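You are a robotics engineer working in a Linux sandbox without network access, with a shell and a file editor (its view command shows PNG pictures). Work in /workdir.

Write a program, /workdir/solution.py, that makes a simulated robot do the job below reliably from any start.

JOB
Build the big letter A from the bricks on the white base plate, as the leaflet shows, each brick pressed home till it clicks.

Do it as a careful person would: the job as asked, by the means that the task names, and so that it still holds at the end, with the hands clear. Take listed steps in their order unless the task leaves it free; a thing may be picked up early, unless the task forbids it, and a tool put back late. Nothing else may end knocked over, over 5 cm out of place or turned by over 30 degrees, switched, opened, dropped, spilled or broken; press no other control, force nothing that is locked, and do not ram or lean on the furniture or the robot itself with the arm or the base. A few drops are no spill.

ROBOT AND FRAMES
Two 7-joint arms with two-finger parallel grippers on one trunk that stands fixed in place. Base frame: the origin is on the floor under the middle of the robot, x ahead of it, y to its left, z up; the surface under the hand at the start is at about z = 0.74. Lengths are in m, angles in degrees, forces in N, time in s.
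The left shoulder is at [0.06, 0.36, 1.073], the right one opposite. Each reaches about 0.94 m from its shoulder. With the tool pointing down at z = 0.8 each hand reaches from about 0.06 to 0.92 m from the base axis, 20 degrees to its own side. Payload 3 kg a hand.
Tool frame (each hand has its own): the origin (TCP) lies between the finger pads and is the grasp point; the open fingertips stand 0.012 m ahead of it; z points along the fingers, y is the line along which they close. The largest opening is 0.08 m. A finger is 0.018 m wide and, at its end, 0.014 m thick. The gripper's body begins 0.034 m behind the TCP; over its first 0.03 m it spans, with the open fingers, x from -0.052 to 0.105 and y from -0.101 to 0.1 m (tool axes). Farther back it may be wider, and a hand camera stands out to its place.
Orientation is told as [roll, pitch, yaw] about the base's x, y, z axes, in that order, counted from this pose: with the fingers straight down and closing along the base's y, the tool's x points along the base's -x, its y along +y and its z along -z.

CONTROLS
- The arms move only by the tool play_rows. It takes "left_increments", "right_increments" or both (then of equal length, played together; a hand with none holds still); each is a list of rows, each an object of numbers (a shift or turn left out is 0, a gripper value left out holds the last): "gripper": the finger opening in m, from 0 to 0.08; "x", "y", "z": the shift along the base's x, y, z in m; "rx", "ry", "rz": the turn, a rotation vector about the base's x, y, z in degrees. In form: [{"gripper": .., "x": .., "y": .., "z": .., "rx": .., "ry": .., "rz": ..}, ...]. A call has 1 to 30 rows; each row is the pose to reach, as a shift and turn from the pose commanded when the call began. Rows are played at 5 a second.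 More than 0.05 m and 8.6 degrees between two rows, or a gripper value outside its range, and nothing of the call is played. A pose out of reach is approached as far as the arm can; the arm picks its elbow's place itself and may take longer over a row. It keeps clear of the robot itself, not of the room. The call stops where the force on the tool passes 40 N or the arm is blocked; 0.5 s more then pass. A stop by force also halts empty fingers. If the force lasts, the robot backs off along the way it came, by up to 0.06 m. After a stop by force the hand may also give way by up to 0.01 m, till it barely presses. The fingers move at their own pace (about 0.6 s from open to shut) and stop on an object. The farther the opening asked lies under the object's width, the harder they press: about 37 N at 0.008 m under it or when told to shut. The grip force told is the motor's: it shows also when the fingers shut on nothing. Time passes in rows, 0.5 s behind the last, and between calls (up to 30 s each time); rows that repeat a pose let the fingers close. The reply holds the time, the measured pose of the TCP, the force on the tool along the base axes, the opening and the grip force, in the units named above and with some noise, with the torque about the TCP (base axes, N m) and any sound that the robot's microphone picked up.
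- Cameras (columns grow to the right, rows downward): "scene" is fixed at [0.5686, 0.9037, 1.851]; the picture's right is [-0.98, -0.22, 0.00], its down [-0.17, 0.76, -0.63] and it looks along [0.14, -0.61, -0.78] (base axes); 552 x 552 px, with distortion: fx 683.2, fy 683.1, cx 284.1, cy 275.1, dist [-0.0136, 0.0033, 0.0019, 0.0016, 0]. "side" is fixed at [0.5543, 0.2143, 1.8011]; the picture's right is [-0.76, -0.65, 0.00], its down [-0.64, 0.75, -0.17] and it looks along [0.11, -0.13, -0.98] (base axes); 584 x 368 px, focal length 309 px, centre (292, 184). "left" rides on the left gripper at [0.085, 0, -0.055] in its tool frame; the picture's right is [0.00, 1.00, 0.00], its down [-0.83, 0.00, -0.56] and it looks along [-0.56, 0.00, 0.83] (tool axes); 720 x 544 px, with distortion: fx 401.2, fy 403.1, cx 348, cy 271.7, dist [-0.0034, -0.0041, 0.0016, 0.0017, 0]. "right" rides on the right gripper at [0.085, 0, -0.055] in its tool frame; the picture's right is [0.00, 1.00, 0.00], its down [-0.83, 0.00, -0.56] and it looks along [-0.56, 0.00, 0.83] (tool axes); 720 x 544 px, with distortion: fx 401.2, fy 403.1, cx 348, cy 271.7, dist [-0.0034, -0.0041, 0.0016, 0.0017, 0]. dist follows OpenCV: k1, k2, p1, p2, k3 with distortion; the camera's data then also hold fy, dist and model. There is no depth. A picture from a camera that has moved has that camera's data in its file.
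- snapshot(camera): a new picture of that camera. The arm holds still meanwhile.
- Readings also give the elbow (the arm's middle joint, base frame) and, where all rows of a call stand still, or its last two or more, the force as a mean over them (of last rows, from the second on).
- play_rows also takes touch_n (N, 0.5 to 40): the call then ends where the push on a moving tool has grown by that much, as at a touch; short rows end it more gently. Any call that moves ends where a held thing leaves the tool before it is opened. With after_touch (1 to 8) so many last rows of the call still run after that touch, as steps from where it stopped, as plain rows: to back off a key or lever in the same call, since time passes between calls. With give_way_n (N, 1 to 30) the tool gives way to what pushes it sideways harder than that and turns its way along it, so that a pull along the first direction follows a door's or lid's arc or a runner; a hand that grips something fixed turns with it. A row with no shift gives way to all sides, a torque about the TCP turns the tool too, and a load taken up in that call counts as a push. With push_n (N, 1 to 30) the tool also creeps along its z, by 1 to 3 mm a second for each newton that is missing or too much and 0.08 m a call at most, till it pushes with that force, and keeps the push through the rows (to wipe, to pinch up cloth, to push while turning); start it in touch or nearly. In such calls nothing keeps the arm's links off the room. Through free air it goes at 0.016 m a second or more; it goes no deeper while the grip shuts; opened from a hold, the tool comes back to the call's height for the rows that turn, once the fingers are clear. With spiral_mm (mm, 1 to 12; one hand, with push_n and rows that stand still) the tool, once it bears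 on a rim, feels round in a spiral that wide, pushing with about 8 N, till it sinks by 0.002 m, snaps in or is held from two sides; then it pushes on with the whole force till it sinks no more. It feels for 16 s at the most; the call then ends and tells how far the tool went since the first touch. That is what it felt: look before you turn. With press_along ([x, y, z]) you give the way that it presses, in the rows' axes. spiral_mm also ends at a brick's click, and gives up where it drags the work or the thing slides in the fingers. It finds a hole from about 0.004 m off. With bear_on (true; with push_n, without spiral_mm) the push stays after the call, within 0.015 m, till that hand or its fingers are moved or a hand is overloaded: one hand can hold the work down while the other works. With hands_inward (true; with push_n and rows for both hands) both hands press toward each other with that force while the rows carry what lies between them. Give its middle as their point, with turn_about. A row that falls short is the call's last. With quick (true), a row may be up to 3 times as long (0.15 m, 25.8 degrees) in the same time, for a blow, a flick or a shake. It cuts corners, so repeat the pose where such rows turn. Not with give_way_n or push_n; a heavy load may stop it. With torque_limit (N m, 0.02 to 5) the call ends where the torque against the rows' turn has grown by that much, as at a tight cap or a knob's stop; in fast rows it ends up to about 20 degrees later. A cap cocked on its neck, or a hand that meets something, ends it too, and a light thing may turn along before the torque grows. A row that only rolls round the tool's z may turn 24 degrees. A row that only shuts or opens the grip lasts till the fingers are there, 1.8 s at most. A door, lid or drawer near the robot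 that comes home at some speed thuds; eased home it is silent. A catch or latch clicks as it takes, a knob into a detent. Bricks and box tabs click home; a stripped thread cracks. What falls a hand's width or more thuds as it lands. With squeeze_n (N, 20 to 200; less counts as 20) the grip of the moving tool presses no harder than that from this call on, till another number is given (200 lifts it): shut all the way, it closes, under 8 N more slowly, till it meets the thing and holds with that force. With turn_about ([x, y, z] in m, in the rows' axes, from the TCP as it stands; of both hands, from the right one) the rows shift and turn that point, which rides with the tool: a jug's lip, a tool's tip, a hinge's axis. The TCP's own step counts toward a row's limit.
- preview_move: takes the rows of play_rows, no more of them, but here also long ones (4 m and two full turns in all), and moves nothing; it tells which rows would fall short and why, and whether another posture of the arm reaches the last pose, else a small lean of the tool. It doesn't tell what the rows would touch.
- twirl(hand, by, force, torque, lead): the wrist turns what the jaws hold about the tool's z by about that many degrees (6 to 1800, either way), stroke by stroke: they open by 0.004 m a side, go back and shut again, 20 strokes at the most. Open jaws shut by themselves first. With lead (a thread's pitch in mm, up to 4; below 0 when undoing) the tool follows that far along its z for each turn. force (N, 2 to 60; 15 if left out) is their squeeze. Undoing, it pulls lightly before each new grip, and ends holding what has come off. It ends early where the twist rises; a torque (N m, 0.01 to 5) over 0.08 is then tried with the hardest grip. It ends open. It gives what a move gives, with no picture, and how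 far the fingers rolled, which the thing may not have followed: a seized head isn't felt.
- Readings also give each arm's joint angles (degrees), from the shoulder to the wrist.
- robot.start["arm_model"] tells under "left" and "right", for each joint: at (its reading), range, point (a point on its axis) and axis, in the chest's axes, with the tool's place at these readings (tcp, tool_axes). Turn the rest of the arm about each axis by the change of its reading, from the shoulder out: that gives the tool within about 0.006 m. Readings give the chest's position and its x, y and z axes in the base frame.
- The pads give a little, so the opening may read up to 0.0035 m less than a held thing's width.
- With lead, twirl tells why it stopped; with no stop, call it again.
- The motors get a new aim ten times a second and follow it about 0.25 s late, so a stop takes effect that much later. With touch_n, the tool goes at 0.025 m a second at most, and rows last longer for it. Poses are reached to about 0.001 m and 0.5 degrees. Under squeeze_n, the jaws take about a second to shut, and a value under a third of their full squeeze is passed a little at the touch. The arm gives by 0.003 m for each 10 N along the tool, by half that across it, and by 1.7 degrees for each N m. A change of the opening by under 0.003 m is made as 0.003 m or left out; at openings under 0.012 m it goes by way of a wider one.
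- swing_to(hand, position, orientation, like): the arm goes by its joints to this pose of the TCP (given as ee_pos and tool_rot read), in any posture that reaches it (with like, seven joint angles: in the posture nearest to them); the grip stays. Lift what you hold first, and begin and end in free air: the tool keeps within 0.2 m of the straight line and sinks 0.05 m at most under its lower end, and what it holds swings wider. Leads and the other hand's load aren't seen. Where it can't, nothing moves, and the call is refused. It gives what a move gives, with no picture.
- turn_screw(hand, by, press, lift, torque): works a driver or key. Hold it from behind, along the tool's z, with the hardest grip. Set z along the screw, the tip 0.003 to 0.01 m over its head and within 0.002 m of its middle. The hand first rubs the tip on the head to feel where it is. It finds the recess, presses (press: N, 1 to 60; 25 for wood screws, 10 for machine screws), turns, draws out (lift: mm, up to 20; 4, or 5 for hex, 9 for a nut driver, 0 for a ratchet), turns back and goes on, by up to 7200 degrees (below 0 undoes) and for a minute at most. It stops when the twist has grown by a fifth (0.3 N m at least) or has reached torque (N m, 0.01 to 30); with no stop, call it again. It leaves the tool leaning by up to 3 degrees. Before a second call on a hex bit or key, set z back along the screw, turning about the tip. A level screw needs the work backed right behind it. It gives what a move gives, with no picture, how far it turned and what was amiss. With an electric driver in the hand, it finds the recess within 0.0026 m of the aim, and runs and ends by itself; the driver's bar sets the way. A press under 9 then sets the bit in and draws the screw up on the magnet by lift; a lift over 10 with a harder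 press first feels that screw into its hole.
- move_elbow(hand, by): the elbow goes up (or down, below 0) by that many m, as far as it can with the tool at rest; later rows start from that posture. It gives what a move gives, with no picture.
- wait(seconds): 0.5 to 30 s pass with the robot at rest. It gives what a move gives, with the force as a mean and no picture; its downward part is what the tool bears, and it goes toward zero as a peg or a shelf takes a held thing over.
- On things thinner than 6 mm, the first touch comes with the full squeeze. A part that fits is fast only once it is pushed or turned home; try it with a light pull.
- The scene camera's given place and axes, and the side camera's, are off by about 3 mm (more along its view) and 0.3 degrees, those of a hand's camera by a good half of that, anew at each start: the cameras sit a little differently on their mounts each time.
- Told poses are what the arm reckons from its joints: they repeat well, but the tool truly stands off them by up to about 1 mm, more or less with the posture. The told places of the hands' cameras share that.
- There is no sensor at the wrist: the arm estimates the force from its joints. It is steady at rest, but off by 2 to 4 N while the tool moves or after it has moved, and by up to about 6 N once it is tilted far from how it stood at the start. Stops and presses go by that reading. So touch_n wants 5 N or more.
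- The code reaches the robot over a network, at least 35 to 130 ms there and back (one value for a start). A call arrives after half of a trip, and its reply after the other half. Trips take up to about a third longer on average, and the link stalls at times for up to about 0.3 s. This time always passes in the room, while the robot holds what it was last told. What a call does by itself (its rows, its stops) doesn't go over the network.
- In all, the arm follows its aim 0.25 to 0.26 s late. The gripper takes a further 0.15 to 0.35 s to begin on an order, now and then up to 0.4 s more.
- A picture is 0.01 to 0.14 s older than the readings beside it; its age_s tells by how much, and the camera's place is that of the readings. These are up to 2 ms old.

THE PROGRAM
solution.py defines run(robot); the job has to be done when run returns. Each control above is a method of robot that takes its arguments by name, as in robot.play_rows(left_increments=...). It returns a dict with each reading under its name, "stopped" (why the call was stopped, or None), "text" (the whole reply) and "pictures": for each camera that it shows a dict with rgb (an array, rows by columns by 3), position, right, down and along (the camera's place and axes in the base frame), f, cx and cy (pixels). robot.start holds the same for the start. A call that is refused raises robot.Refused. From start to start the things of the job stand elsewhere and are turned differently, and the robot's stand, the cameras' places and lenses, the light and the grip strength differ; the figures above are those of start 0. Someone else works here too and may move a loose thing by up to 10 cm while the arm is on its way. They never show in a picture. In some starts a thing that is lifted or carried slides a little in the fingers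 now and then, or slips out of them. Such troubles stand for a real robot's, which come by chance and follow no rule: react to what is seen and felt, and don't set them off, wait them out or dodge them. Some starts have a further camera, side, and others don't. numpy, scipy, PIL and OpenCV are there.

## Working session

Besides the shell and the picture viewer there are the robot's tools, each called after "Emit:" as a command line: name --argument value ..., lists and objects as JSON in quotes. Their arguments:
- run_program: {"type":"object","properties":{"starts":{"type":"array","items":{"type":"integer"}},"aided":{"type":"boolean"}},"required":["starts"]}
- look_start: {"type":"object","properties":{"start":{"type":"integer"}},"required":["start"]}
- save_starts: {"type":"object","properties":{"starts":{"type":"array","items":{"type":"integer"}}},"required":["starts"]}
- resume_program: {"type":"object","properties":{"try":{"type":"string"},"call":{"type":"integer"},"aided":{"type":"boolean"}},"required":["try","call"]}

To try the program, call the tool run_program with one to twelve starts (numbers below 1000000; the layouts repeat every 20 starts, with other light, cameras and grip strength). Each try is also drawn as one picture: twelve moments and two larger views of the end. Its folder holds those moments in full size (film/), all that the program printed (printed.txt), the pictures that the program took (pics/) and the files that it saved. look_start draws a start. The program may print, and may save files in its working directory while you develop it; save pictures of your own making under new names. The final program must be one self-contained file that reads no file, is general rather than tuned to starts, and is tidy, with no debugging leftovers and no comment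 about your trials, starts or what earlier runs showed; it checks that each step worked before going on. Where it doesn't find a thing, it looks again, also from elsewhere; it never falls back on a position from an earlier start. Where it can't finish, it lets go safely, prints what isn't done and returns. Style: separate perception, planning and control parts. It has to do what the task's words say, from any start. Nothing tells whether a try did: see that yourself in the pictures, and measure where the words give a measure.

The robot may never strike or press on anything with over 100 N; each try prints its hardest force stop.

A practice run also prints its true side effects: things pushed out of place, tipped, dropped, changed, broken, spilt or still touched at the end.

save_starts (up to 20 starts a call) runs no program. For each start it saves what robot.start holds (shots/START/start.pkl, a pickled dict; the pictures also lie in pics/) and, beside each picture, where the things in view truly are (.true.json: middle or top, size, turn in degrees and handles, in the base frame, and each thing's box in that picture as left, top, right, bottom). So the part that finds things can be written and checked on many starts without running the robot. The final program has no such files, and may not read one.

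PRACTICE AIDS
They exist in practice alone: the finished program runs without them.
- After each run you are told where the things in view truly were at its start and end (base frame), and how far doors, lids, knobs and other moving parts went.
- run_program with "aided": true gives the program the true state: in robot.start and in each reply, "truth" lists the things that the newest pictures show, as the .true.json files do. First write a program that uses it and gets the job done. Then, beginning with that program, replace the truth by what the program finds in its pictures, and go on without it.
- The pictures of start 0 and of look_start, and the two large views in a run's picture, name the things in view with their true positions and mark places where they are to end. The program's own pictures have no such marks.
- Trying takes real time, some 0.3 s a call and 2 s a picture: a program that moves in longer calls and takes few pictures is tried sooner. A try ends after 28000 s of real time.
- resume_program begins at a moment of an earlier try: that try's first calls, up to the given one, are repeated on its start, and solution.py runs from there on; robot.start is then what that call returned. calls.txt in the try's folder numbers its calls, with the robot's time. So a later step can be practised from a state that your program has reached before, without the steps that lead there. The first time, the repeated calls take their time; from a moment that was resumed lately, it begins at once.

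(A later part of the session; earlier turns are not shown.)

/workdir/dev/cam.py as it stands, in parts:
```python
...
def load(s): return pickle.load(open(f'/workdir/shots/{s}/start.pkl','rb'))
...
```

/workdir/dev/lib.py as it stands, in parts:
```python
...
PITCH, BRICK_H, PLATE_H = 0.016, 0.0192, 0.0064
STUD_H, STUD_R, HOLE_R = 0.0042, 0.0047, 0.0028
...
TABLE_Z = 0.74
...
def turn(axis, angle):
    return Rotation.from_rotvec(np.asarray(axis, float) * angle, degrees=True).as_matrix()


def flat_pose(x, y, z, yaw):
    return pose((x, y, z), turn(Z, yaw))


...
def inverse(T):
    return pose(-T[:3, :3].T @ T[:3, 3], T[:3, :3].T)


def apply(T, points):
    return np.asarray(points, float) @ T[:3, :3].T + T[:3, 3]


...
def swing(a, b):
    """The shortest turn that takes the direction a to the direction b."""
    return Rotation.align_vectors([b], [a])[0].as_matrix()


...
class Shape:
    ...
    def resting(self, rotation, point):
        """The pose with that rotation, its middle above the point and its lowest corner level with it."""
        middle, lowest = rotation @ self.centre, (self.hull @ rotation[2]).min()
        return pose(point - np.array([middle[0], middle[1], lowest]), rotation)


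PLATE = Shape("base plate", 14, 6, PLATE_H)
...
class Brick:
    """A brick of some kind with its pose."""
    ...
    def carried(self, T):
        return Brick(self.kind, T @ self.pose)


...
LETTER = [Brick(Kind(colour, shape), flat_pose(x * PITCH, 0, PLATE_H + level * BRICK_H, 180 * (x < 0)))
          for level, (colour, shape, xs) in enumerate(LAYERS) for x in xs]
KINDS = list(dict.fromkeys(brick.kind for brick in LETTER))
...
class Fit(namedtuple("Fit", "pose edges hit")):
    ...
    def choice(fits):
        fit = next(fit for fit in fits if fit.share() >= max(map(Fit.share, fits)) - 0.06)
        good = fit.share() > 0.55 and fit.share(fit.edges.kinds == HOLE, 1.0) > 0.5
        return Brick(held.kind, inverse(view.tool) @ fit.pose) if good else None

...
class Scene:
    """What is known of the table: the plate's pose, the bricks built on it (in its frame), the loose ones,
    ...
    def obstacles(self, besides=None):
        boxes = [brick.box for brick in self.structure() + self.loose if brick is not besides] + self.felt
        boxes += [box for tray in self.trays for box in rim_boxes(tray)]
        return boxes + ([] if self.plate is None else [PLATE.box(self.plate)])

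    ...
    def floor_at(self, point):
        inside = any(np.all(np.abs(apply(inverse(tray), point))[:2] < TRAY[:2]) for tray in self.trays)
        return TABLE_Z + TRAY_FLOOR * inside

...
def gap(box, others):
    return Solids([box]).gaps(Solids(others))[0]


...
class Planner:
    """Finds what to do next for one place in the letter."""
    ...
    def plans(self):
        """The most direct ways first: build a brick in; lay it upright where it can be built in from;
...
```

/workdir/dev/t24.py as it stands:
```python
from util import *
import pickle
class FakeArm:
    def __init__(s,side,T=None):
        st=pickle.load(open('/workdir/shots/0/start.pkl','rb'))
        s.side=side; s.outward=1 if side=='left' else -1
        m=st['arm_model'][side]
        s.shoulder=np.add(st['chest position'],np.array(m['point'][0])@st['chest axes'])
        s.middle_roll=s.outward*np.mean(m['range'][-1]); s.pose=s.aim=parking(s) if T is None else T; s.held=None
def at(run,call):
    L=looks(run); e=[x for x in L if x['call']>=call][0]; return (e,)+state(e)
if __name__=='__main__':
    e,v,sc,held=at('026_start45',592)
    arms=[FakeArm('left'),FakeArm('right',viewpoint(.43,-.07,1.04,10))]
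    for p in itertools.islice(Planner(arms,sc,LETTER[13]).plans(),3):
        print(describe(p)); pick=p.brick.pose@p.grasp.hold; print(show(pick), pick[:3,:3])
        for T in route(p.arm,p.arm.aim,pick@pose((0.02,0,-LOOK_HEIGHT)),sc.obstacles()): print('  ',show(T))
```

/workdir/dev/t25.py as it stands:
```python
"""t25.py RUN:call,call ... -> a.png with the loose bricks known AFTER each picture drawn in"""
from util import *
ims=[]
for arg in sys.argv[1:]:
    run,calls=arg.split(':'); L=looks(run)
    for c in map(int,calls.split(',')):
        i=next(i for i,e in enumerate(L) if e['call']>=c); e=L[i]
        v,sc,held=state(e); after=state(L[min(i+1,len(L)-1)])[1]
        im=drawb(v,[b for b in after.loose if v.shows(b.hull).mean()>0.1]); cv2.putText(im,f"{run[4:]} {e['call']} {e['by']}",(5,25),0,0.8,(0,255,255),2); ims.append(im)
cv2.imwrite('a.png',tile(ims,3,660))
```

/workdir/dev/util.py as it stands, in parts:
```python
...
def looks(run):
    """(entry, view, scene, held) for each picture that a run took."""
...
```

View /workdir/dev/a.png

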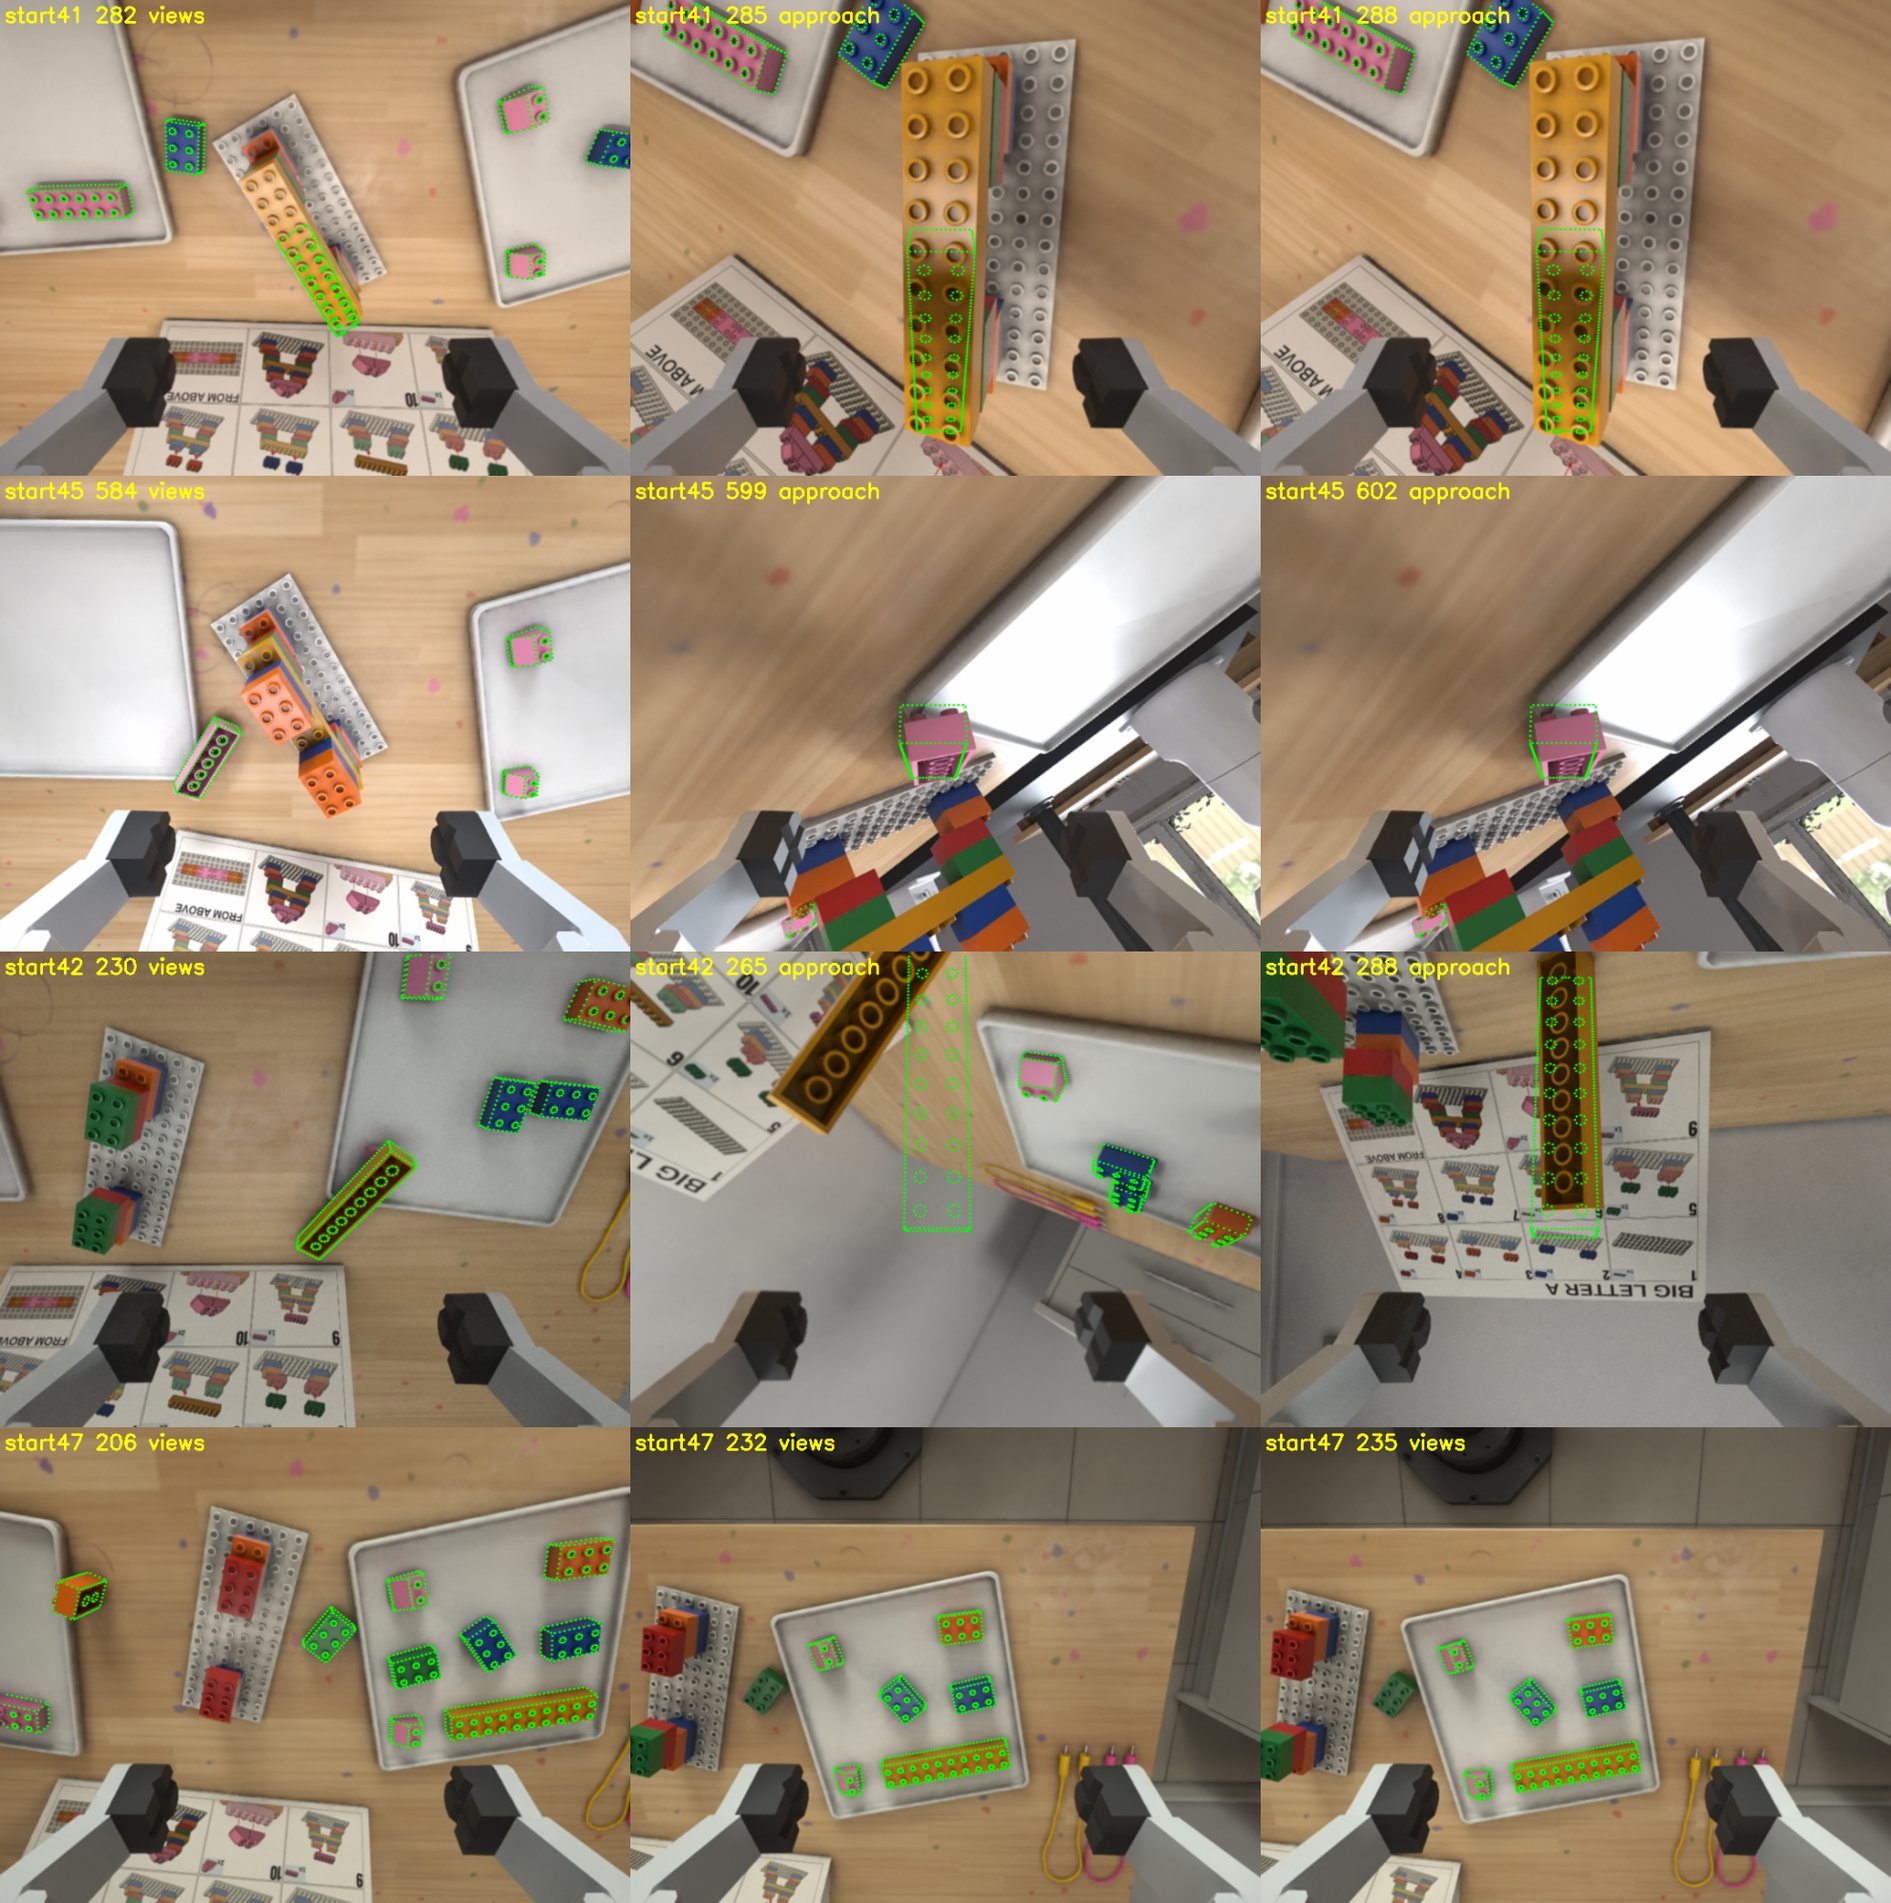

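```bash
cd /workdir/dev
export OMP_NUM_THREADS=1 OPENBLAS_NUM_THREADS=1; cat > t26.py <<'E'
"""Monte Carlo: share of dropped bricks (along the carrying path) for which the planner has a plan."""
from t24 import *
import time
rng=np.random.default_rng(int(sys.argv[1])); N=int(sys.argv[2])
runs=['024_start42','024_start44','024_start52','025_start53','025_start57','025_start58','025_start59','025_start60','025_start63','025_start68','025_start74','025_start76']
LL={r:pickle.load(open(f'/workdir/runs/{r}/looks.pkl','rb')) for r in runs}
def scene_of(e):
    sc=Scene(); sc.plate=e['plate']; sc.built=LETTER[:e['built']]; sc.trays=e['trays']; sc.loose=[Brick(KINDS[k],T) for k,T in e['loose']]
    mid=np.mean([t[:3,3] for t in sc.trays],0); sc.leaflet=flat_pose(sc.plate[0,3]+0.195,sc.plate[1,3]-0.01,TABLE_Z,-10)
    return sc
def sample_case():
    while True:
        r=rng.choice(runs); es=[e for e in LL[r] if e['by']=='hover']; e=es[rng.integers(len(es))]
        sc=scene_of(e); slot=LETTER[e['built']]; goal=slot.carried(sc.plate)
        tray=sc.trays[rng.integers(2)]; f=rng.uniform(0.2,1.0)
        p=(1-f)*tray[:3,3]+f*goal.middle+np.r_[rng.normal(0,0.03,2),0]
        base=[-Z,-Z,-Z,Z,Y,-Y][rng.integers(6)]
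        if slot.shape.sloped and base is Z: base=slot.shape.bases[-1]
        R=turn(Z,rng.uniform(0,360))@swing(base,-Z)
        on=np.all(np.abs(apply(inverse(sc.plate),p))[:2]<PLATE.high[:2])
        b=Brick(slot.kind,slot.shape.resting(R,np.r_[p[:2],TABLE_Z+PLATE_H+STUD_H+0.0008 if on else sc.floor_at(p)]))
        if gap(b.box,sc.obstacles())>0.0001:
            sc.loose=[x for x in sc.loose if x.kind!=slot.kind]+[b]
            return r,sc,slot,b,on,base
if __name__=='__main__':
  res=[]
  for i in range(N):
    r,sc,slot,b,on,base=sample_case(); t=time.process_time()
    p=next(Planner([FakeArm('left'),FakeArm('right')],sc,slot).plans(),None)
    loc=apply(inverse(sc.plate),b.middle)
    tag='NONE' if p is None else 'other' if p.brick is not b else 'build' if p.final else 'lay%s'%np.round(p.goal[2,:3]).astype(int)
    res.append(tag[:3]); print(r[4:],len(sc.built),b.name,'plate' if on else 'table',base,np.round(loc*1000),tag,round(time.process_time()-t,1),flush=True)
  print({k:res.count(k) for k in set(res)})
E
(timeout 560 python3 t26.py 1 70 > mc1.txt &  timeout 560 python3 t26.py 2 70 > mc2.txt; wait); cat mc1.txt mc2.txt | grep -E "NONE|other|\{"; cat mc1.txt mc2.txt | wc -l
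```

```text
start74 12 orange 2x3 brick plate [0. 0. 1.] [-11.  16.  25.] NONE 2.3
start76 4 red 2x3 brick table [0. 1. 0.] [ 165. -130.   21.] other 2.3
start58 15 pink sloped 2x2 brick table [-0. -0. -1.] [ -45. -123.   10.] NONE 0.7
start52 15 pink sloped 2x2 brick plate [0. 1. 0.] [24.  7. 28.] NONE 1.6
start52 14 pink sloped 2x2 brick plate [-0. -0. -1.] [-18.  -3.  22.] NONE 0.7
start57 14 pink sloped 2x2 brick table [ 0.61 -0.    0.79] [112. 188.  15.] NONE 1.4
start52 13 pink 2x6 brick plate [-0. -0. -1.] [77. 47. 21.] NONE 0.7
start63 15 pink sloped 2x2 brick table [ 0.61 -0.    0.79] [-87.  78.  10.] NONE 1.5
{'NON': 7, 'lay': 34, 'bui': 28, 'oth': 1}
start60 8 yellow 2x10 brick plate [0. 0. 1.] [ 5. 43. 26.] NONE 1.2
start60 14 pink sloped 2x2 brick table [-0. -0. -1.] [66. 97.  9.] NONE 0.6
start57 14 pink sloped 2x2 brick table [-0. -0. -1.] [ 23. 100.  10.] NONE 0.7
start53 10 blue 2x3 brick plate [-0. -0. -1.] [ 23. -19.  21.] NONE 1.3
start63 9 blue 2x3 brick plate [-0. -1. -0.] [-4. 20. 27.] NONE 2.9
start57 15 pink sloped 2x2 brick table [-0. -0. -1.] [-71. -80.  10.] NONE 0.6
start42 15 pink sloped 2x2 brick plate [0. 1. 0.] [ -4. -28.  27.] NONE 1.7
start76 13 pink 2x6 brick plate [-0. -0. -1.] [ 8. 44. 21.] NONE 0.9
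start63 14 pink sloped 2x2 brick plate [-0. -1. -0.] [-10.   1.  28.] NONE 1.7
{'lay': 28, 'NON': 9, 'bui': 33}
142
```

```bash
cd /workdir; ls; ls dev dev/src; wc -l dev/src/*; cat dev/build.sh; cat dev/src/00_head.py dev/src/10_geo.py
```

```text
dev
pics
runs
shots
solution.py
start0
dev:
a.png
aided1.py
al1.pkl
al2.pkl
b.png
build.sh
cam.py
data.py
drops.py
e1.py
ed.py
explib.py
l11.png
l13.png
l16.png
l18.png
l2.png
l21.png
l23.png
l25.png
l4.png
l7.png
l9.png
lib.py
mc1.txt
mc2.txt
mkdrop.sh
mkresume.py
res.pkl
s1.py
scenes.png
solution_018.py
src
src_021
src_old
summ.py
t1.py
t10.py
t11.py
t12.py
t13.py
t14.py
t15.py
t16.py
t17.py
t18.py
t19.py
t2.py
t20.py
t21.py
t22.py
t23.py
t24.py
t25.py
t26.py
t3.py
t4.py
t5.py
t6.py
t7.py
t8.py
t9.py
util.py
x1.py

dev/src:
00_head.py
10_geo.py
20_view.py
30_find.py
40_plan.py
50_arm.py
60_job.py
90_debug.py
   19 dev/src/00_head.py
  220 dev/src/10_geo.py
  241 dev/src/20_view.py
  341 dev/src/30_find.py
  279 dev/src/40_plan.py
  162 dev/src/50_arm.py
  406 dev/src/60_job.py
   69 dev/src/90_debug.py
 1737 total
#!/bin/bash
cat /workdir/dev/src/[0-9]*.py > /workdir/dev/lib.py
cp /workdir/dev/lib.py /workdir/solution.py
"""Build the big letter A of the leaflet from bricks on the white base plate.

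Parts: geometry and models, perception, planning, control, and the job that joins them.
Lengths are in metres, angles in degrees; a pose is a 4 x 4 matrix in the base frame.
"""
import bisect
import contextlib
import copy
import functools
import heapq
import itertools
from collections import namedtuple

import cv2
import numpy as np
from scipy.spatial import ConvexHull
from scipy.spatial.transform import Rotation



# ============================================================ geometry and models

PITCH, BRICK_H, PLATE_H = 0.016, 0.0192, 0.0064
STUD_H, STUD_R, HOLE_R = 0.0042, 0.0047, 0.0028
WALL, TUBE_R = 0.0028, 0.0048
SEAM = 0.0002          # by which a body's side stands back from the stud grid
SLOPE_TOE = 0.0068     # height of a sloped brick's low end
SLOPE_CREST = -0.0004  # where along its length it begins to fall
TABLE_Z = 0.74
X, Y, Z = np.eye(3)


def pose(position=(0, 0, 0), rotation=np.eye(3)):
    T = np.eye(4)
    T[:3, :3], T[:3, 3] = rotation, position
    return T


def turn(axis, angle):
    return Rotation.from_rotvec(np.asarray(axis, float) * angle, degrees=True).as_matrix()


def flat_pose(x, y, z, yaw):
    return pose((x, y, z), turn(Z, yaw))


def shifted(T, shift):
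    return pose(T[:3, 3] + shift, T[:3, :3])


def nudged(T, change, pivot):
    """T shifted and turned (degrees) about a point of its own, in the base's axes."""
    R = turn(change[3:], 1.0)
    point = apply(T, pivot)
    return pose(point + change[:3] + R @ (T[:3, 3] - point), R @ T[:3, :3])


def blend(A, B, share):
    """The pose that lies that share of the way from A to B."""
    return nudged(A, share * change_between(A, B), np.zeros(3))


def change_between(A, B):
    return np.r_[B[:3, 3] - A[:3, 3], rotvec(B[:3, :3] @ A[:3, :3].T)]


def inverse(T):
    return pose(-T[:3, :3].T @ T[:3, 3], T[:3, :3].T)


def apply(T, points):
    return np.asarray(points, float) @ T[:3, :3].T + T[:3, 3]


def rotvec(R):
    return Rotation.from_matrix(R).as_rotvec(degrees=True)


def distance(A, B):
    return np.linalg.norm(A[:3, 3] - B[:3, 3])


def angle_between(A, B):
    return np.degrees(np.arccos(np.clip((np.trace(A[:3, :3].T @ B[:3, :3]) - 1) / 2, -1, 1)))


def heading(v):
    return np.degrees(np.arctan2(v[1], v[0]))


def wrap(angle):
    return (angle + 180) % 360 - 180


def unit(v):
    return v / np.linalg.norm(v, axis=-1, keepdims=True)


def tilt_of(T):
    return np.degrees(np.arccos(np.clip(T[2, 2], -1, 1)))


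def swing(a, b):
    """The shortest turn that takes the direction a to the direction b."""
    return Rotation.align_vectors([b], [a])[0].as_matrix()


def grid(*axes):
    return np.array(list(itertools.product(*axes)), float)


def raster(low, high, cell, z):
    """Points at height z as rows (along y) and columns (along x)."""
    xs, ys = np.meshgrid(np.arange(low[0], high[0], cell), np.arange(low[1], high[1], cell))
    return np.stack([xs, ys, np.full_like(xs, z)], -1)


Box = namedtuple("Box", "pose low high")


def corners_of(box):
    return apply(box.pose, grid(*zip(box.low, box.high)))


OUTLINE, CREASE, HOLE = range(3)    # kinds of edges; a HOLE has its darker side on the left


class Shape:
    """A brick or the plate: a prism with studs. Its origin is the middle of its underside,
    x runs along its length; a sloped brick has its studs at -x and falls towards +x."""

    def __init__(self, name, columns, rows, height, sloped=False):
        a, b = columns * PITCH / 2 - SEAM, rows * PITCH / 2 - SEAM
        self.name, self.sloped = name, sloped
        self.low, self.high = np.array([-a, -b, 0.0]), np.array([a, b, height])
        self.centre = (self.low + self.high) / 2
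        top = [(a, SLOPE_TOE), (SLOPE_CREST, height)] if sloped else [(a, height)]
        profile = np.array([(-a, 0.0), (a, 0.0), *top, (-a, height)])
        xs, ys = ((np.arange(n) - (n - 1) / 2) * PITCH for n in (columns, rows))
        self.studs = grid(xs[:1] if sloped else xs, ys, [height + STUD_H])
        self.tubes = grid(xs[1:] - PITCH / 2, [0], [0])
        self.blocks = [(self.low, np.array([x, b, z])) for x, z in np.linspace(top[0], top[-1], 5 if sloped else 1)]
        self.inside = np.vstack([grid(*(np.arange(p + 0.002, q, 0.004) for p, q in zip(*block))) for block in self.blocks])
        self.edges = []     # two ends, and the normals of the two faces that meet there
        sides = unit(np.roll(profile, -1, 0) - profile)
        normals = np.c_[sides[:, 1], 0 * sides[:, 0], -sides[:, 0]]
        for i, (x, z) in enumerate(profile):
            x2, z2 = profile[(i + 1) % len(profile)]
            self.edges.append(np.array([(x, -b, z), (x, b, z), normals[i - 1], normals[i]]))
            self.edges += [np.array([(x, s * b, z), (x2, s * b, z2), normals[i], s * Y]) for s in (-1, 1)]
        ring = np.array([turn(Z, angle) @ X for angle in range(0, 360, 45)])
        points = np.vstack([[(x, y, z) for x, z in profile for y in (-b, b)],
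                            (self.studs[:, None] + STUD_R * ring).reshape(-1, 3)])
        self.hull = points[ConvexHull(points).vertices]
        self.bases = [-Z, Y, -Y, -X, normals[2]] if sloped else [-Z, Z, Y, X]   # the faces it can lie on
        self.turns = [np.eye(4)] if sloped else [np.eye(4), flat_pose(0, 0, 0, 180)]   # these leave it the same

    def box(self, T):
        return Box(T, self.low, self.high + STUD_H * Z)

    def resting(self, rotation, point):
        """The pose with that rotation, its middle above the point and its lowest corner level with it."""
        middle, lowest = rotation @ self.centre, (self.hull @ rotation[2]).min()
        return pose(point - np.array([middle[0], middle[1], lowest]), rotation)


PLATE = Shape("base plate", 14, 6, PLATE_H)
SHORT, MIDDLE, LONG = (Shape(f"2x{n}", n, 2, BRICK_H) for n in (3, 6, 10))
SLOPE = Shape("sloped 2x2", 2, 2, BRICK_H, sloped=True)

TRAY = np.array([0.139, 0.134, 0.015])     # half its length, half its width, and the height of its rim
TRAY_WALL, TRAY_FLOOR = 0.007, 0.005


def rim_boxes(tray):
    a, b, _ = TRAY
    return [Box(tray @ half, np.array(low), TRAY) for half in SHORT.turns
            for low in ((a - TRAY_WALL, -b, 0), (-a, b - TRAY_WALL, 0))]


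Kind = namedtuple("Kind", "colour shape")


class Brick:
    """A brick of some kind with its pose."""

    def __init__(self, kind, T):
        self.kind, self.shape, self.pose = kind, kind.shape, T
        self.name = f"{kind.colour} {kind.shape.name} brick"
        self.box, self.middle, self.hull = self.shape.box(T), apply(T, self.shape.centre), apply(T, self.shape.hull)
        self.foot, self.top = self.hull[:, 2].min(), self.hull[:, 2].max()

    def carried(self, T):
        return Brick(self.kind, T @ self.pose)


# The leaflet's layers from the plate up: colour, shape, and the bricks' middles in studs from the plate's middle.
LAYERS = [("blue", SHORT, (-4.5, 4.5)), ("orange", SHORT, (-4.5, 4.5)), ("red", SHORT, (-3.5, 3.5)),
          ("green", SHORT, (-3.5, 3.5)), ("yellow", LONG, (0,)), ("blue", SHORT, (-2.5, 2.5)),
          ("orange", SHORT, (-2.5, 2.5)), ("pink", MIDDLE, (0,)), ("pink", SLOPE, (-1, 1))]
LETTER = [Brick(Kind(colour, shape), flat_pose(x * PITCH, 0, PLATE_H + level * BRICK_H, 180 * (x < 0)))
          for level, (colour, shape, xs) in enumerate(LAYERS) for x in xs]
KINDS = list(dict.fromkeys(brick.kind for brick in LETTER))


def supports(slot):
    """The studs that enter a brick of the letter, in its own frame: one array for each thing it stands on."""
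    groups = [apply(inverse(slot.pose), studs)
              for studs in [PLATE.studs] + [apply(brick.pose, brick.shape.studs) for brick in LETTER]]
    groups = [studs[np.all((studs > slot.shape.low) & (studs < slot.shape.high), 1)] for studs in groups]
    return [studs for studs in groups if len(studs)]


DOWN = np.diag([-1.0, 1.0, -1.0])      # the tool's axes with the fingers straight down
CAMERA_MOUNT = pose((0.085, 0, -0.055), turn(Z, 90) @ turn(X, -34.2))
FINGERTIP, WIDE_OPEN = 0.0124, 0.08


def finger_boxes(tool, opening):
    """The two fingertips and the two shanks."""
    h = opening / 2
    return [Box(tool @ side, np.array(low), np.array(high))
            for low, high in (((-0.009, h, -0.012), (0.009, h + 0.0145, FINGERTIP)),
                              ((-0.011, h + 0.004, -0.036), (0.011, h + 0.027, -0.012)))
            for side in SHORT.turns]


def under_fingertips(tool, opening):
    """Boxes for what the outer parts of the fingertips would rest on."""
    return [Box(tool @ side, np.array((-0.009, opening / 2 + 0.011, FINGERTIP)),
                np.array((0.009, opening / 2 + 0.02, FINGERTIP + 0.02))) for side in SHORT.turns]


def hand_boxes(tool, opening):
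    """The fingers, the gripper's body, the box on its back, the camera and the wrist."""
    return finger_boxes(tool, opening) + [Box(tool, np.array(low), np.array(high)) for low, high in (
        ((-0.028, -0.101, -0.11), (0.028, 0.101, -0.034)), ((-0.052, -0.035, -0.10), (0, 0.035, -0.0455)),
        ((0, -0.03, -0.10), (0.105, 0.03, -0.056)), ((-0.05, -0.05, -0.26), (0.05, 0.05, -0.11)))]
```

```bash
cd /workdir; cat dev/src/20_view.py
```

```text
# ============================================================ perception: pictures and edge models

# Each brick colour's range of hues, and the least saturation at its two ends, once white is white.
COLOURS = {"pink": ((-55, -12), (0.15, 0.15)), "red": ((-12, 8), (0.18, 0.25)), "orange": ((8, 27), (0.22, 0.48)),
           "yellow": ((30, 48), (0.55, 0.52)), "green": ((105, 170), (0.12, 0.12)), "blue": ((205, 250), (0.2, 0.2))}
GAMMA = 2.0     # blur mixes amounts of light, so edges are located in the pixel values raised to this power


class View:
    """One picture of a hand's camera. mount: the camera's true pose in the tool's frame."""

    def __init__(self, picture, mount=CAMERA_MOUNT, white=np.ones(3)):
        u, _, vt = np.linalg.svd(np.array([picture[k] for k in ("right", "down", "along")], float).T)
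        self.tool = pose(picture["position"], u @ vt) @ inverse(CAMERA_MOUNT)
        self.pose = self.tool @ mount
        self.eye = self.pose[:3, 3]
        self.f = np.array([picture["f"], picture.get("fy", picture["f"])], float)
        self.c = np.array([picture["cx"], picture["cy"]], float)
        self.dist = np.array(picture.get("dist", np.zeros(5)), float)
        self.rgb = cv2.GaussianBlur(np.asarray(picture["rgb"], np.float32), (0, 0), 0.7)
        self.light = cv2.GaussianBlur(np.asarray(picture["rgb"], np.float32) ** GAMMA, (0, 0), 0.7)
        self.size = np.array(self.rgb.shape[1::-1])
        hsv = cv2.cvtColor(cv2.GaussianBlur(self.rgb, (0, 0), 0.8) / white.astype(np.float32), cv2.COLOR_RGB2HSV)
        self.hue, self.saturation = (hsv[..., 0] + 70) % 360 - 70, hsv[..., 1]
        self.masks = {colour: (self.hue >= hues[0]) & (self.hue < hues[1])
                      & (self.saturation > np.interp(self.hue, hues, least)) for colour, (hues, least) in COLOURS.items()}
        self.coloured = np.any(list(self.masks.values()), 0)
        self.blockers = []      # boxes that hide what lies behind them

    def project(self, points):
        p = (np.asarray(points, float) - self.eye) @ self.pose[:3, :3]
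        x, y = np.moveaxis(np.clip(p[..., :2] / np.maximum(p[..., 2:], 1e-4), -2, 2), -1, 0)
        k1, k2, p1, p2, k3 = self.dist
        r2 = x * x + y * y
        radial = 1 + r2 * (k1 + r2 * (k2 + r2 * k3))
        return np.stack([x * radial + 2 * p1 * x * y + p2 * (r2 + 2 * x * x),
                         y * radial + p1 * (r2 + 2 * y * y) + 2 * p2 * x * y], -1) * self.f + self.c

    def through(self, points, z):
        """Where the lines of sight to these points pass the height z."""
        rays = unit(points - self.eye)
        return self.eye + rays * (z - self.eye[2]) / np.minimum(rays[..., 2:], -0.2)

    def on_level(self, pixels, z):
        """The points at height z that pixels show, to within the lens's slight distortion."""
        xy = (pixels - self.c) / self.f
        return self.through(apply(self.pose, np.concatenate([xy, np.ones_like(xy[..., :1])], -1)), z)

    def pixel_size(self, point):
        return np.linalg.norm(point - self.eye) / self.f[0]

    def shows(self, points, margin=3):
        """Which points are in the picture and not behind a blocker."""
        pixels = self.project(points)
        seen = np.all((pixels >= margin) & (pixels <= self.size - 1 - margin), -1)
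        for T, low, high in self.blockers:
            back = inverse(T)
            seen[seen] = ~behind_boxes(apply(back, points[seen]), apply(back, self.eye), [low], [high])
        return seen

    def silhouette(self, bodies, margin=0):
        """The mask of the pixels that convex bodies cover, each given by its corners."""
        mask = np.zeros(self.hue.shape, np.uint8)
        for corners in bodies:
            cv2.fillConvexPoly(mask, cv2.convexHull(np.round(self.project(corners)).astype(np.int32)), 1)
        return cv2.dilate(mask, np.ones((2 * margin + 1,) * 2, np.uint8)) > 0

    def hidden(self):
        return self.silhouette([corners_of(box) for box in self.blockers])

    def without(self, boxes):
        """The same picture with further blockers."""
        other = copy.copy(self)
        other.blockers = self.blockers + list(boxes)
        return other


def sample(image, pixels):
    """The image's values at a two-dimensional array of pixels; 0 outside it."""
    return cv2.remap(image, pixels.astype(np.float32), None, cv2.INTER_LINEAR)


def behind_boxes(points, eye, lows, highs):
    """Which points have one of the axis-parallel boxes between them and the eye."""
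    way = eye - points
    way = np.where(np.abs(way) < 1e-9, 1e-9, way)[..., None, :]
    a, b = (np.asarray(lows) - points[..., None, :]) / way, (np.asarray(highs) - points[..., None, :]) / way
    enter, leave = np.minimum(a, b).max(-1), np.maximum(a, b).min(-1)
    return np.any((leave > np.maximum(enter, 0)) & (enter < 1), -1)


Edges = namedtuple("Edges", "points tangents kinds parts")


def line_points(a, b, step, kind):
    n = max(2, int(np.linalg.norm(b - a) / step))
    return a + (np.arange(n)[:, None] + 0.5) / n * (b - a), np.tile(unit(b - a), (n, 1)), kind


def hole_points(centres, radius, step, way):
    n = int(np.clip(2 * np.pi * radius / step, 8, 16))
    c, s = np.cos(np.arange(n) * 2 * np.pi / n), np.sin(np.arange(n) * 2 * np.pi / n)
    return ((centres[:, None] + radius * np.c_[c, s, 0 * c]).reshape(-1, 3),
            np.tile(way * np.c_[-s, c, 0 * c], (len(centres), 1)), HOLE)


class Assembly:
    """The edge model of shapes that are joined square to each other; the first one gives its frame."""

    def __init__(self, shape, bricks=()):
        self.parts = [(shape, np.eye(4))] + [(brick.shape, brick.pose) for brick in bricks]
        self.pivot = shape.centre

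    def edges(self, view, T):
        """Points on the edges that a view shows of it at the pose T."""
        eye = apply(inverse(T), view.eye)
        found, solids = [], []
        for index, (shape, place) in enumerate(self.parts):
            local_eye = apply(inverse(place), eye)
            step = 4 * view.pixel_size(apply(T @ place, shape.centre))
            pieces = [hole_points(shape.studs[unit(local_eye - shape.studs)[:, 2] > 0.25], HOLE_R, step, 1),
                      hole_points(shape.tubes[unit(local_eye - shape.tubes)[:, 2] < -0.25], TUBE_R, step, -1)]
            for a, b, *normals in shape.edges:
                facing = [n @ unit(local_eye - a) > 0.03 for n in normals]
                if any(facing):
                    pieces.append(line_points(a, b, step, CREASE if all(facing) else OUTLINE))
            found += [(apply(place, p), t @ place[:3, :3].T, np.full(len(p), kind), np.full(len(p), index))
                      for p, t, kind in pieces]
            solids += [apply(place, block) for block in shape.blocks]
        points, tangents, kinds, owners = (np.concatenate(column) for column in zip(*found))
        keep = view.shows(apply(T, points))
        keep[keep] = ~behind_boxes(points[keep], eye, np.min(solids, 1) + 3e-4, np.max(solids, 1) - 3e-4)
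        studs = np.vstack([apply(place, shape.studs) for shape, place in self.parts])
        body = keep & (kinds != HOLE)
        keep[body] = ~behind_boxes(points[body], eye, studs - (STUD_R, STUD_R, STUD_H), studs + (STUD_R, STUD_R, 0))
        return Edges(points[keep], tangents[keep], kinds[keep], owners[keep])


class Pads:
    """The edge model of the wide open fingers' black pads, in the tool's frame."""
    pivot = CAMERA_MOUNT[:3, 3]
    BORDERS = np.array([[(7.75, 50.1, 10.4), (7.75, 43.0, 10.4)], [(7.75, 50.1, -6.1), (7.75, 50.1, 10.4)],
                        [(-7.8, 47.9, -6.1), (7.75, 47.9, -6.1)], [(-7.8, 43.0, -6.1), (-7.8, 47.9, -6.1)]]) / 1000

    def edges(self, view, T):
        lines = np.vstack([self.BORDERS, self.BORDERS[:, ::-1] * (1, -1, 1)])
        points = np.vstack([np.linspace(a, b, 16)[2:-2] for a, b in lines])
        tangents = np.repeat(unit(lines[:, 1] - lines[:, 0]), 12, 0)
        return Edges(points, tangents, np.full(len(points), HOLE), np.zeros(len(points), int))


class Rim:
    """The edge model of a tray's rim, without its round corners."""
    pivot = np.zeros(3)

    def edges(self, view, T):
        corners = TRAY * [(1, 1, 1), (-1, 1, 1), (-1, -1, 1), (1, -1, 1)]
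        points = np.vstack([np.linspace(a, b, 40)[3:-3] for a, b in zip(corners, np.roll(corners, -1, 0))])
        tangents = np.repeat(unit(np.roll(corners, -1, 0) - corners), 34, 0)
        keep = view.shows(apply(T, points))
        return Edges(points[keep], tangents[keep], np.full(keep.sum(), OUTLINE), np.zeros(keep.sum(), int))


def trace(view, T, edges):
    """The model points' pixels, and the edges' directions and normals there."""
    pixels = view.project(apply(T, edges.points))
    along = unit(view.project(apply(T, edges.points + 1e-4 * edges.tangents)) - pixels + 1e-12)
    return pixels, along, np.c_[-along[:, 1], along[:, 0]]


def contrast(step, is_hole):
    return np.where(is_hole, step.sum(-1) / 3 ** 0.5, np.linalg.norm(step, axis=-1))


def best_guess(view, model, T, guesses, blur):
    """Of poses near T, the one that lays the model's edges on the most contrast."""
    edges = model.edges(view, T)
    if len(edges.points) < 12:
        return T
    edges = Edges(*(column[::1 + len(column) // 500] for column in edges))
    normals = trace(view, T, edges)[2]
    image = cv2.GaussianBlur(np.log(view.rgb + 15), (0, 0), blur / 2)
    pixels = view.project(np.array([apply(guess, edges.points) for guess in guesses]))
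    steps = sample(image, pixels + blur * normals) - sample(image, pixels - blur * normals)
    return guesses[np.argmax(np.tanh(contrast(steps, edges.kinds == HOLE) / 0.35).mean(1))]


def find_edges(view, T, edges, reach):
    """For each model point: its pixel, its normal there, how far along that the picture's edge lies,
    and how sure that edge is."""
    pixels, along, normals = trace(view, T, edges)
    steps = np.arange(-reach - 1, reach + 1.01, 0.5)
    lines = pixels[:, None] + steps[:, None] * normals[:, None]
    light = sum(sample(view.light, np.clip(lines + k * along[:, None], 0, view.size - 1)) for k in (-1, 0, 1)) / 3
    level = np.maximum(np.mean(light ** (1 / GAMMA), (1, 2)), 10)
    strength = contrast(light[:, 2:] - light[:, :-2], (edges.kinds == HOLE)[:, None])
    strength /= GAMMA * level[:, None] ** (GAMMA - 1)
    left, here, right = strength[:, :-2], strength[:, 1:-1], strength[:, 2:]
    steps = steps[2:-2]
    peaks = np.where((here >= left) & (here > right), np.sqrt(np.maximum(here, 0)), 0)
    best = np.argmax(peaks * np.exp(-0.5 * (steps / (0.8 * reach)) ** 2), 1)
    rows = np.arange(len(best))
    left, here, right = left[rows, best], here[rows, best], right[rows, best]
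    offsets = steps[best] + 0.25 * np.clip((right - left) / np.maximum(2 * here - left - right, 1e-6), -1, 1)
    brightness = np.clip(level / 100, 0.15, 1)
    return pixels, normals, offsets, np.clip((peaks[rows, best] ** 2 / brightness ** 0.5 - 2.0) / 8.0, 0, 1)


class Fit(namedtuple("Fit", "pose edges hit")):
    """A model's pose, its points in view, and which of them lie on an edge of the picture."""

    def share(self, chosen=True, unseen=0.0):
        """The share of the chosen points that hit; `unseen` if too few of them are in view."""
        hits = self.hit[np.broadcast_to(chosen, self.hit.shape)]
        return hits.mean() if len(hits) >= 16 else unseen


def refine(view, model, T, slack, reaches=(5, 4, 3, 2, 2, 2)):
    """Fit a model's edges to a picture, from the pose T on. slack: how far T may be off
    (three shifts, three turns about the base's axes). reaches: how many pixels each round searches."""
    scale = np.r_[[1e-3] * 3, [1.0] * 3]
    prior = 1 / np.r_[np.asarray(slack) / scale, 0.02 if isinstance(model, Pads) else 0.5] ** 2
    start, change = T, np.zeros(7)      # the last number is by how many pixels the holes look wider
    for i, reach in enumerate(reaches):
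        if i % 3 == 0:
            edges = model.edges(view, T)
        if len(edges.points) < 12:
            return Fit(T, edges, np.zeros(len(edges.points), bool))
        pixels, normals, offsets, sure = find_edges(view, T, edges, reach)
        moves = [view.project(apply(nudged(T, d / 100, model.pivot), edges.points)) - pixels for d in np.diag(scale)]
        J = np.c_[100 * np.sum(moves * normals, -1).T, edges.kinds == HOLE]
        offsets = offsets - J[:, 6] * change[6]
        step = np.zeros(7)
        for width in (0.5 * reach, 0.35 * reach, 0.25 * reach):
            weights = sure / (1 + ((offsets - J @ step) / width) ** 2) ** 2
            step = np.linalg.solve(J.T * weights @ J + np.diag(prior), J.T @ (weights * offsets) - prior * change)
        change += step
        T = nudged(start, change[:6] * scale, model.pivot)
    return Fit(T, edges, (np.abs(offsets - J @ step) < 0.9) & (sure > 0.2))
```

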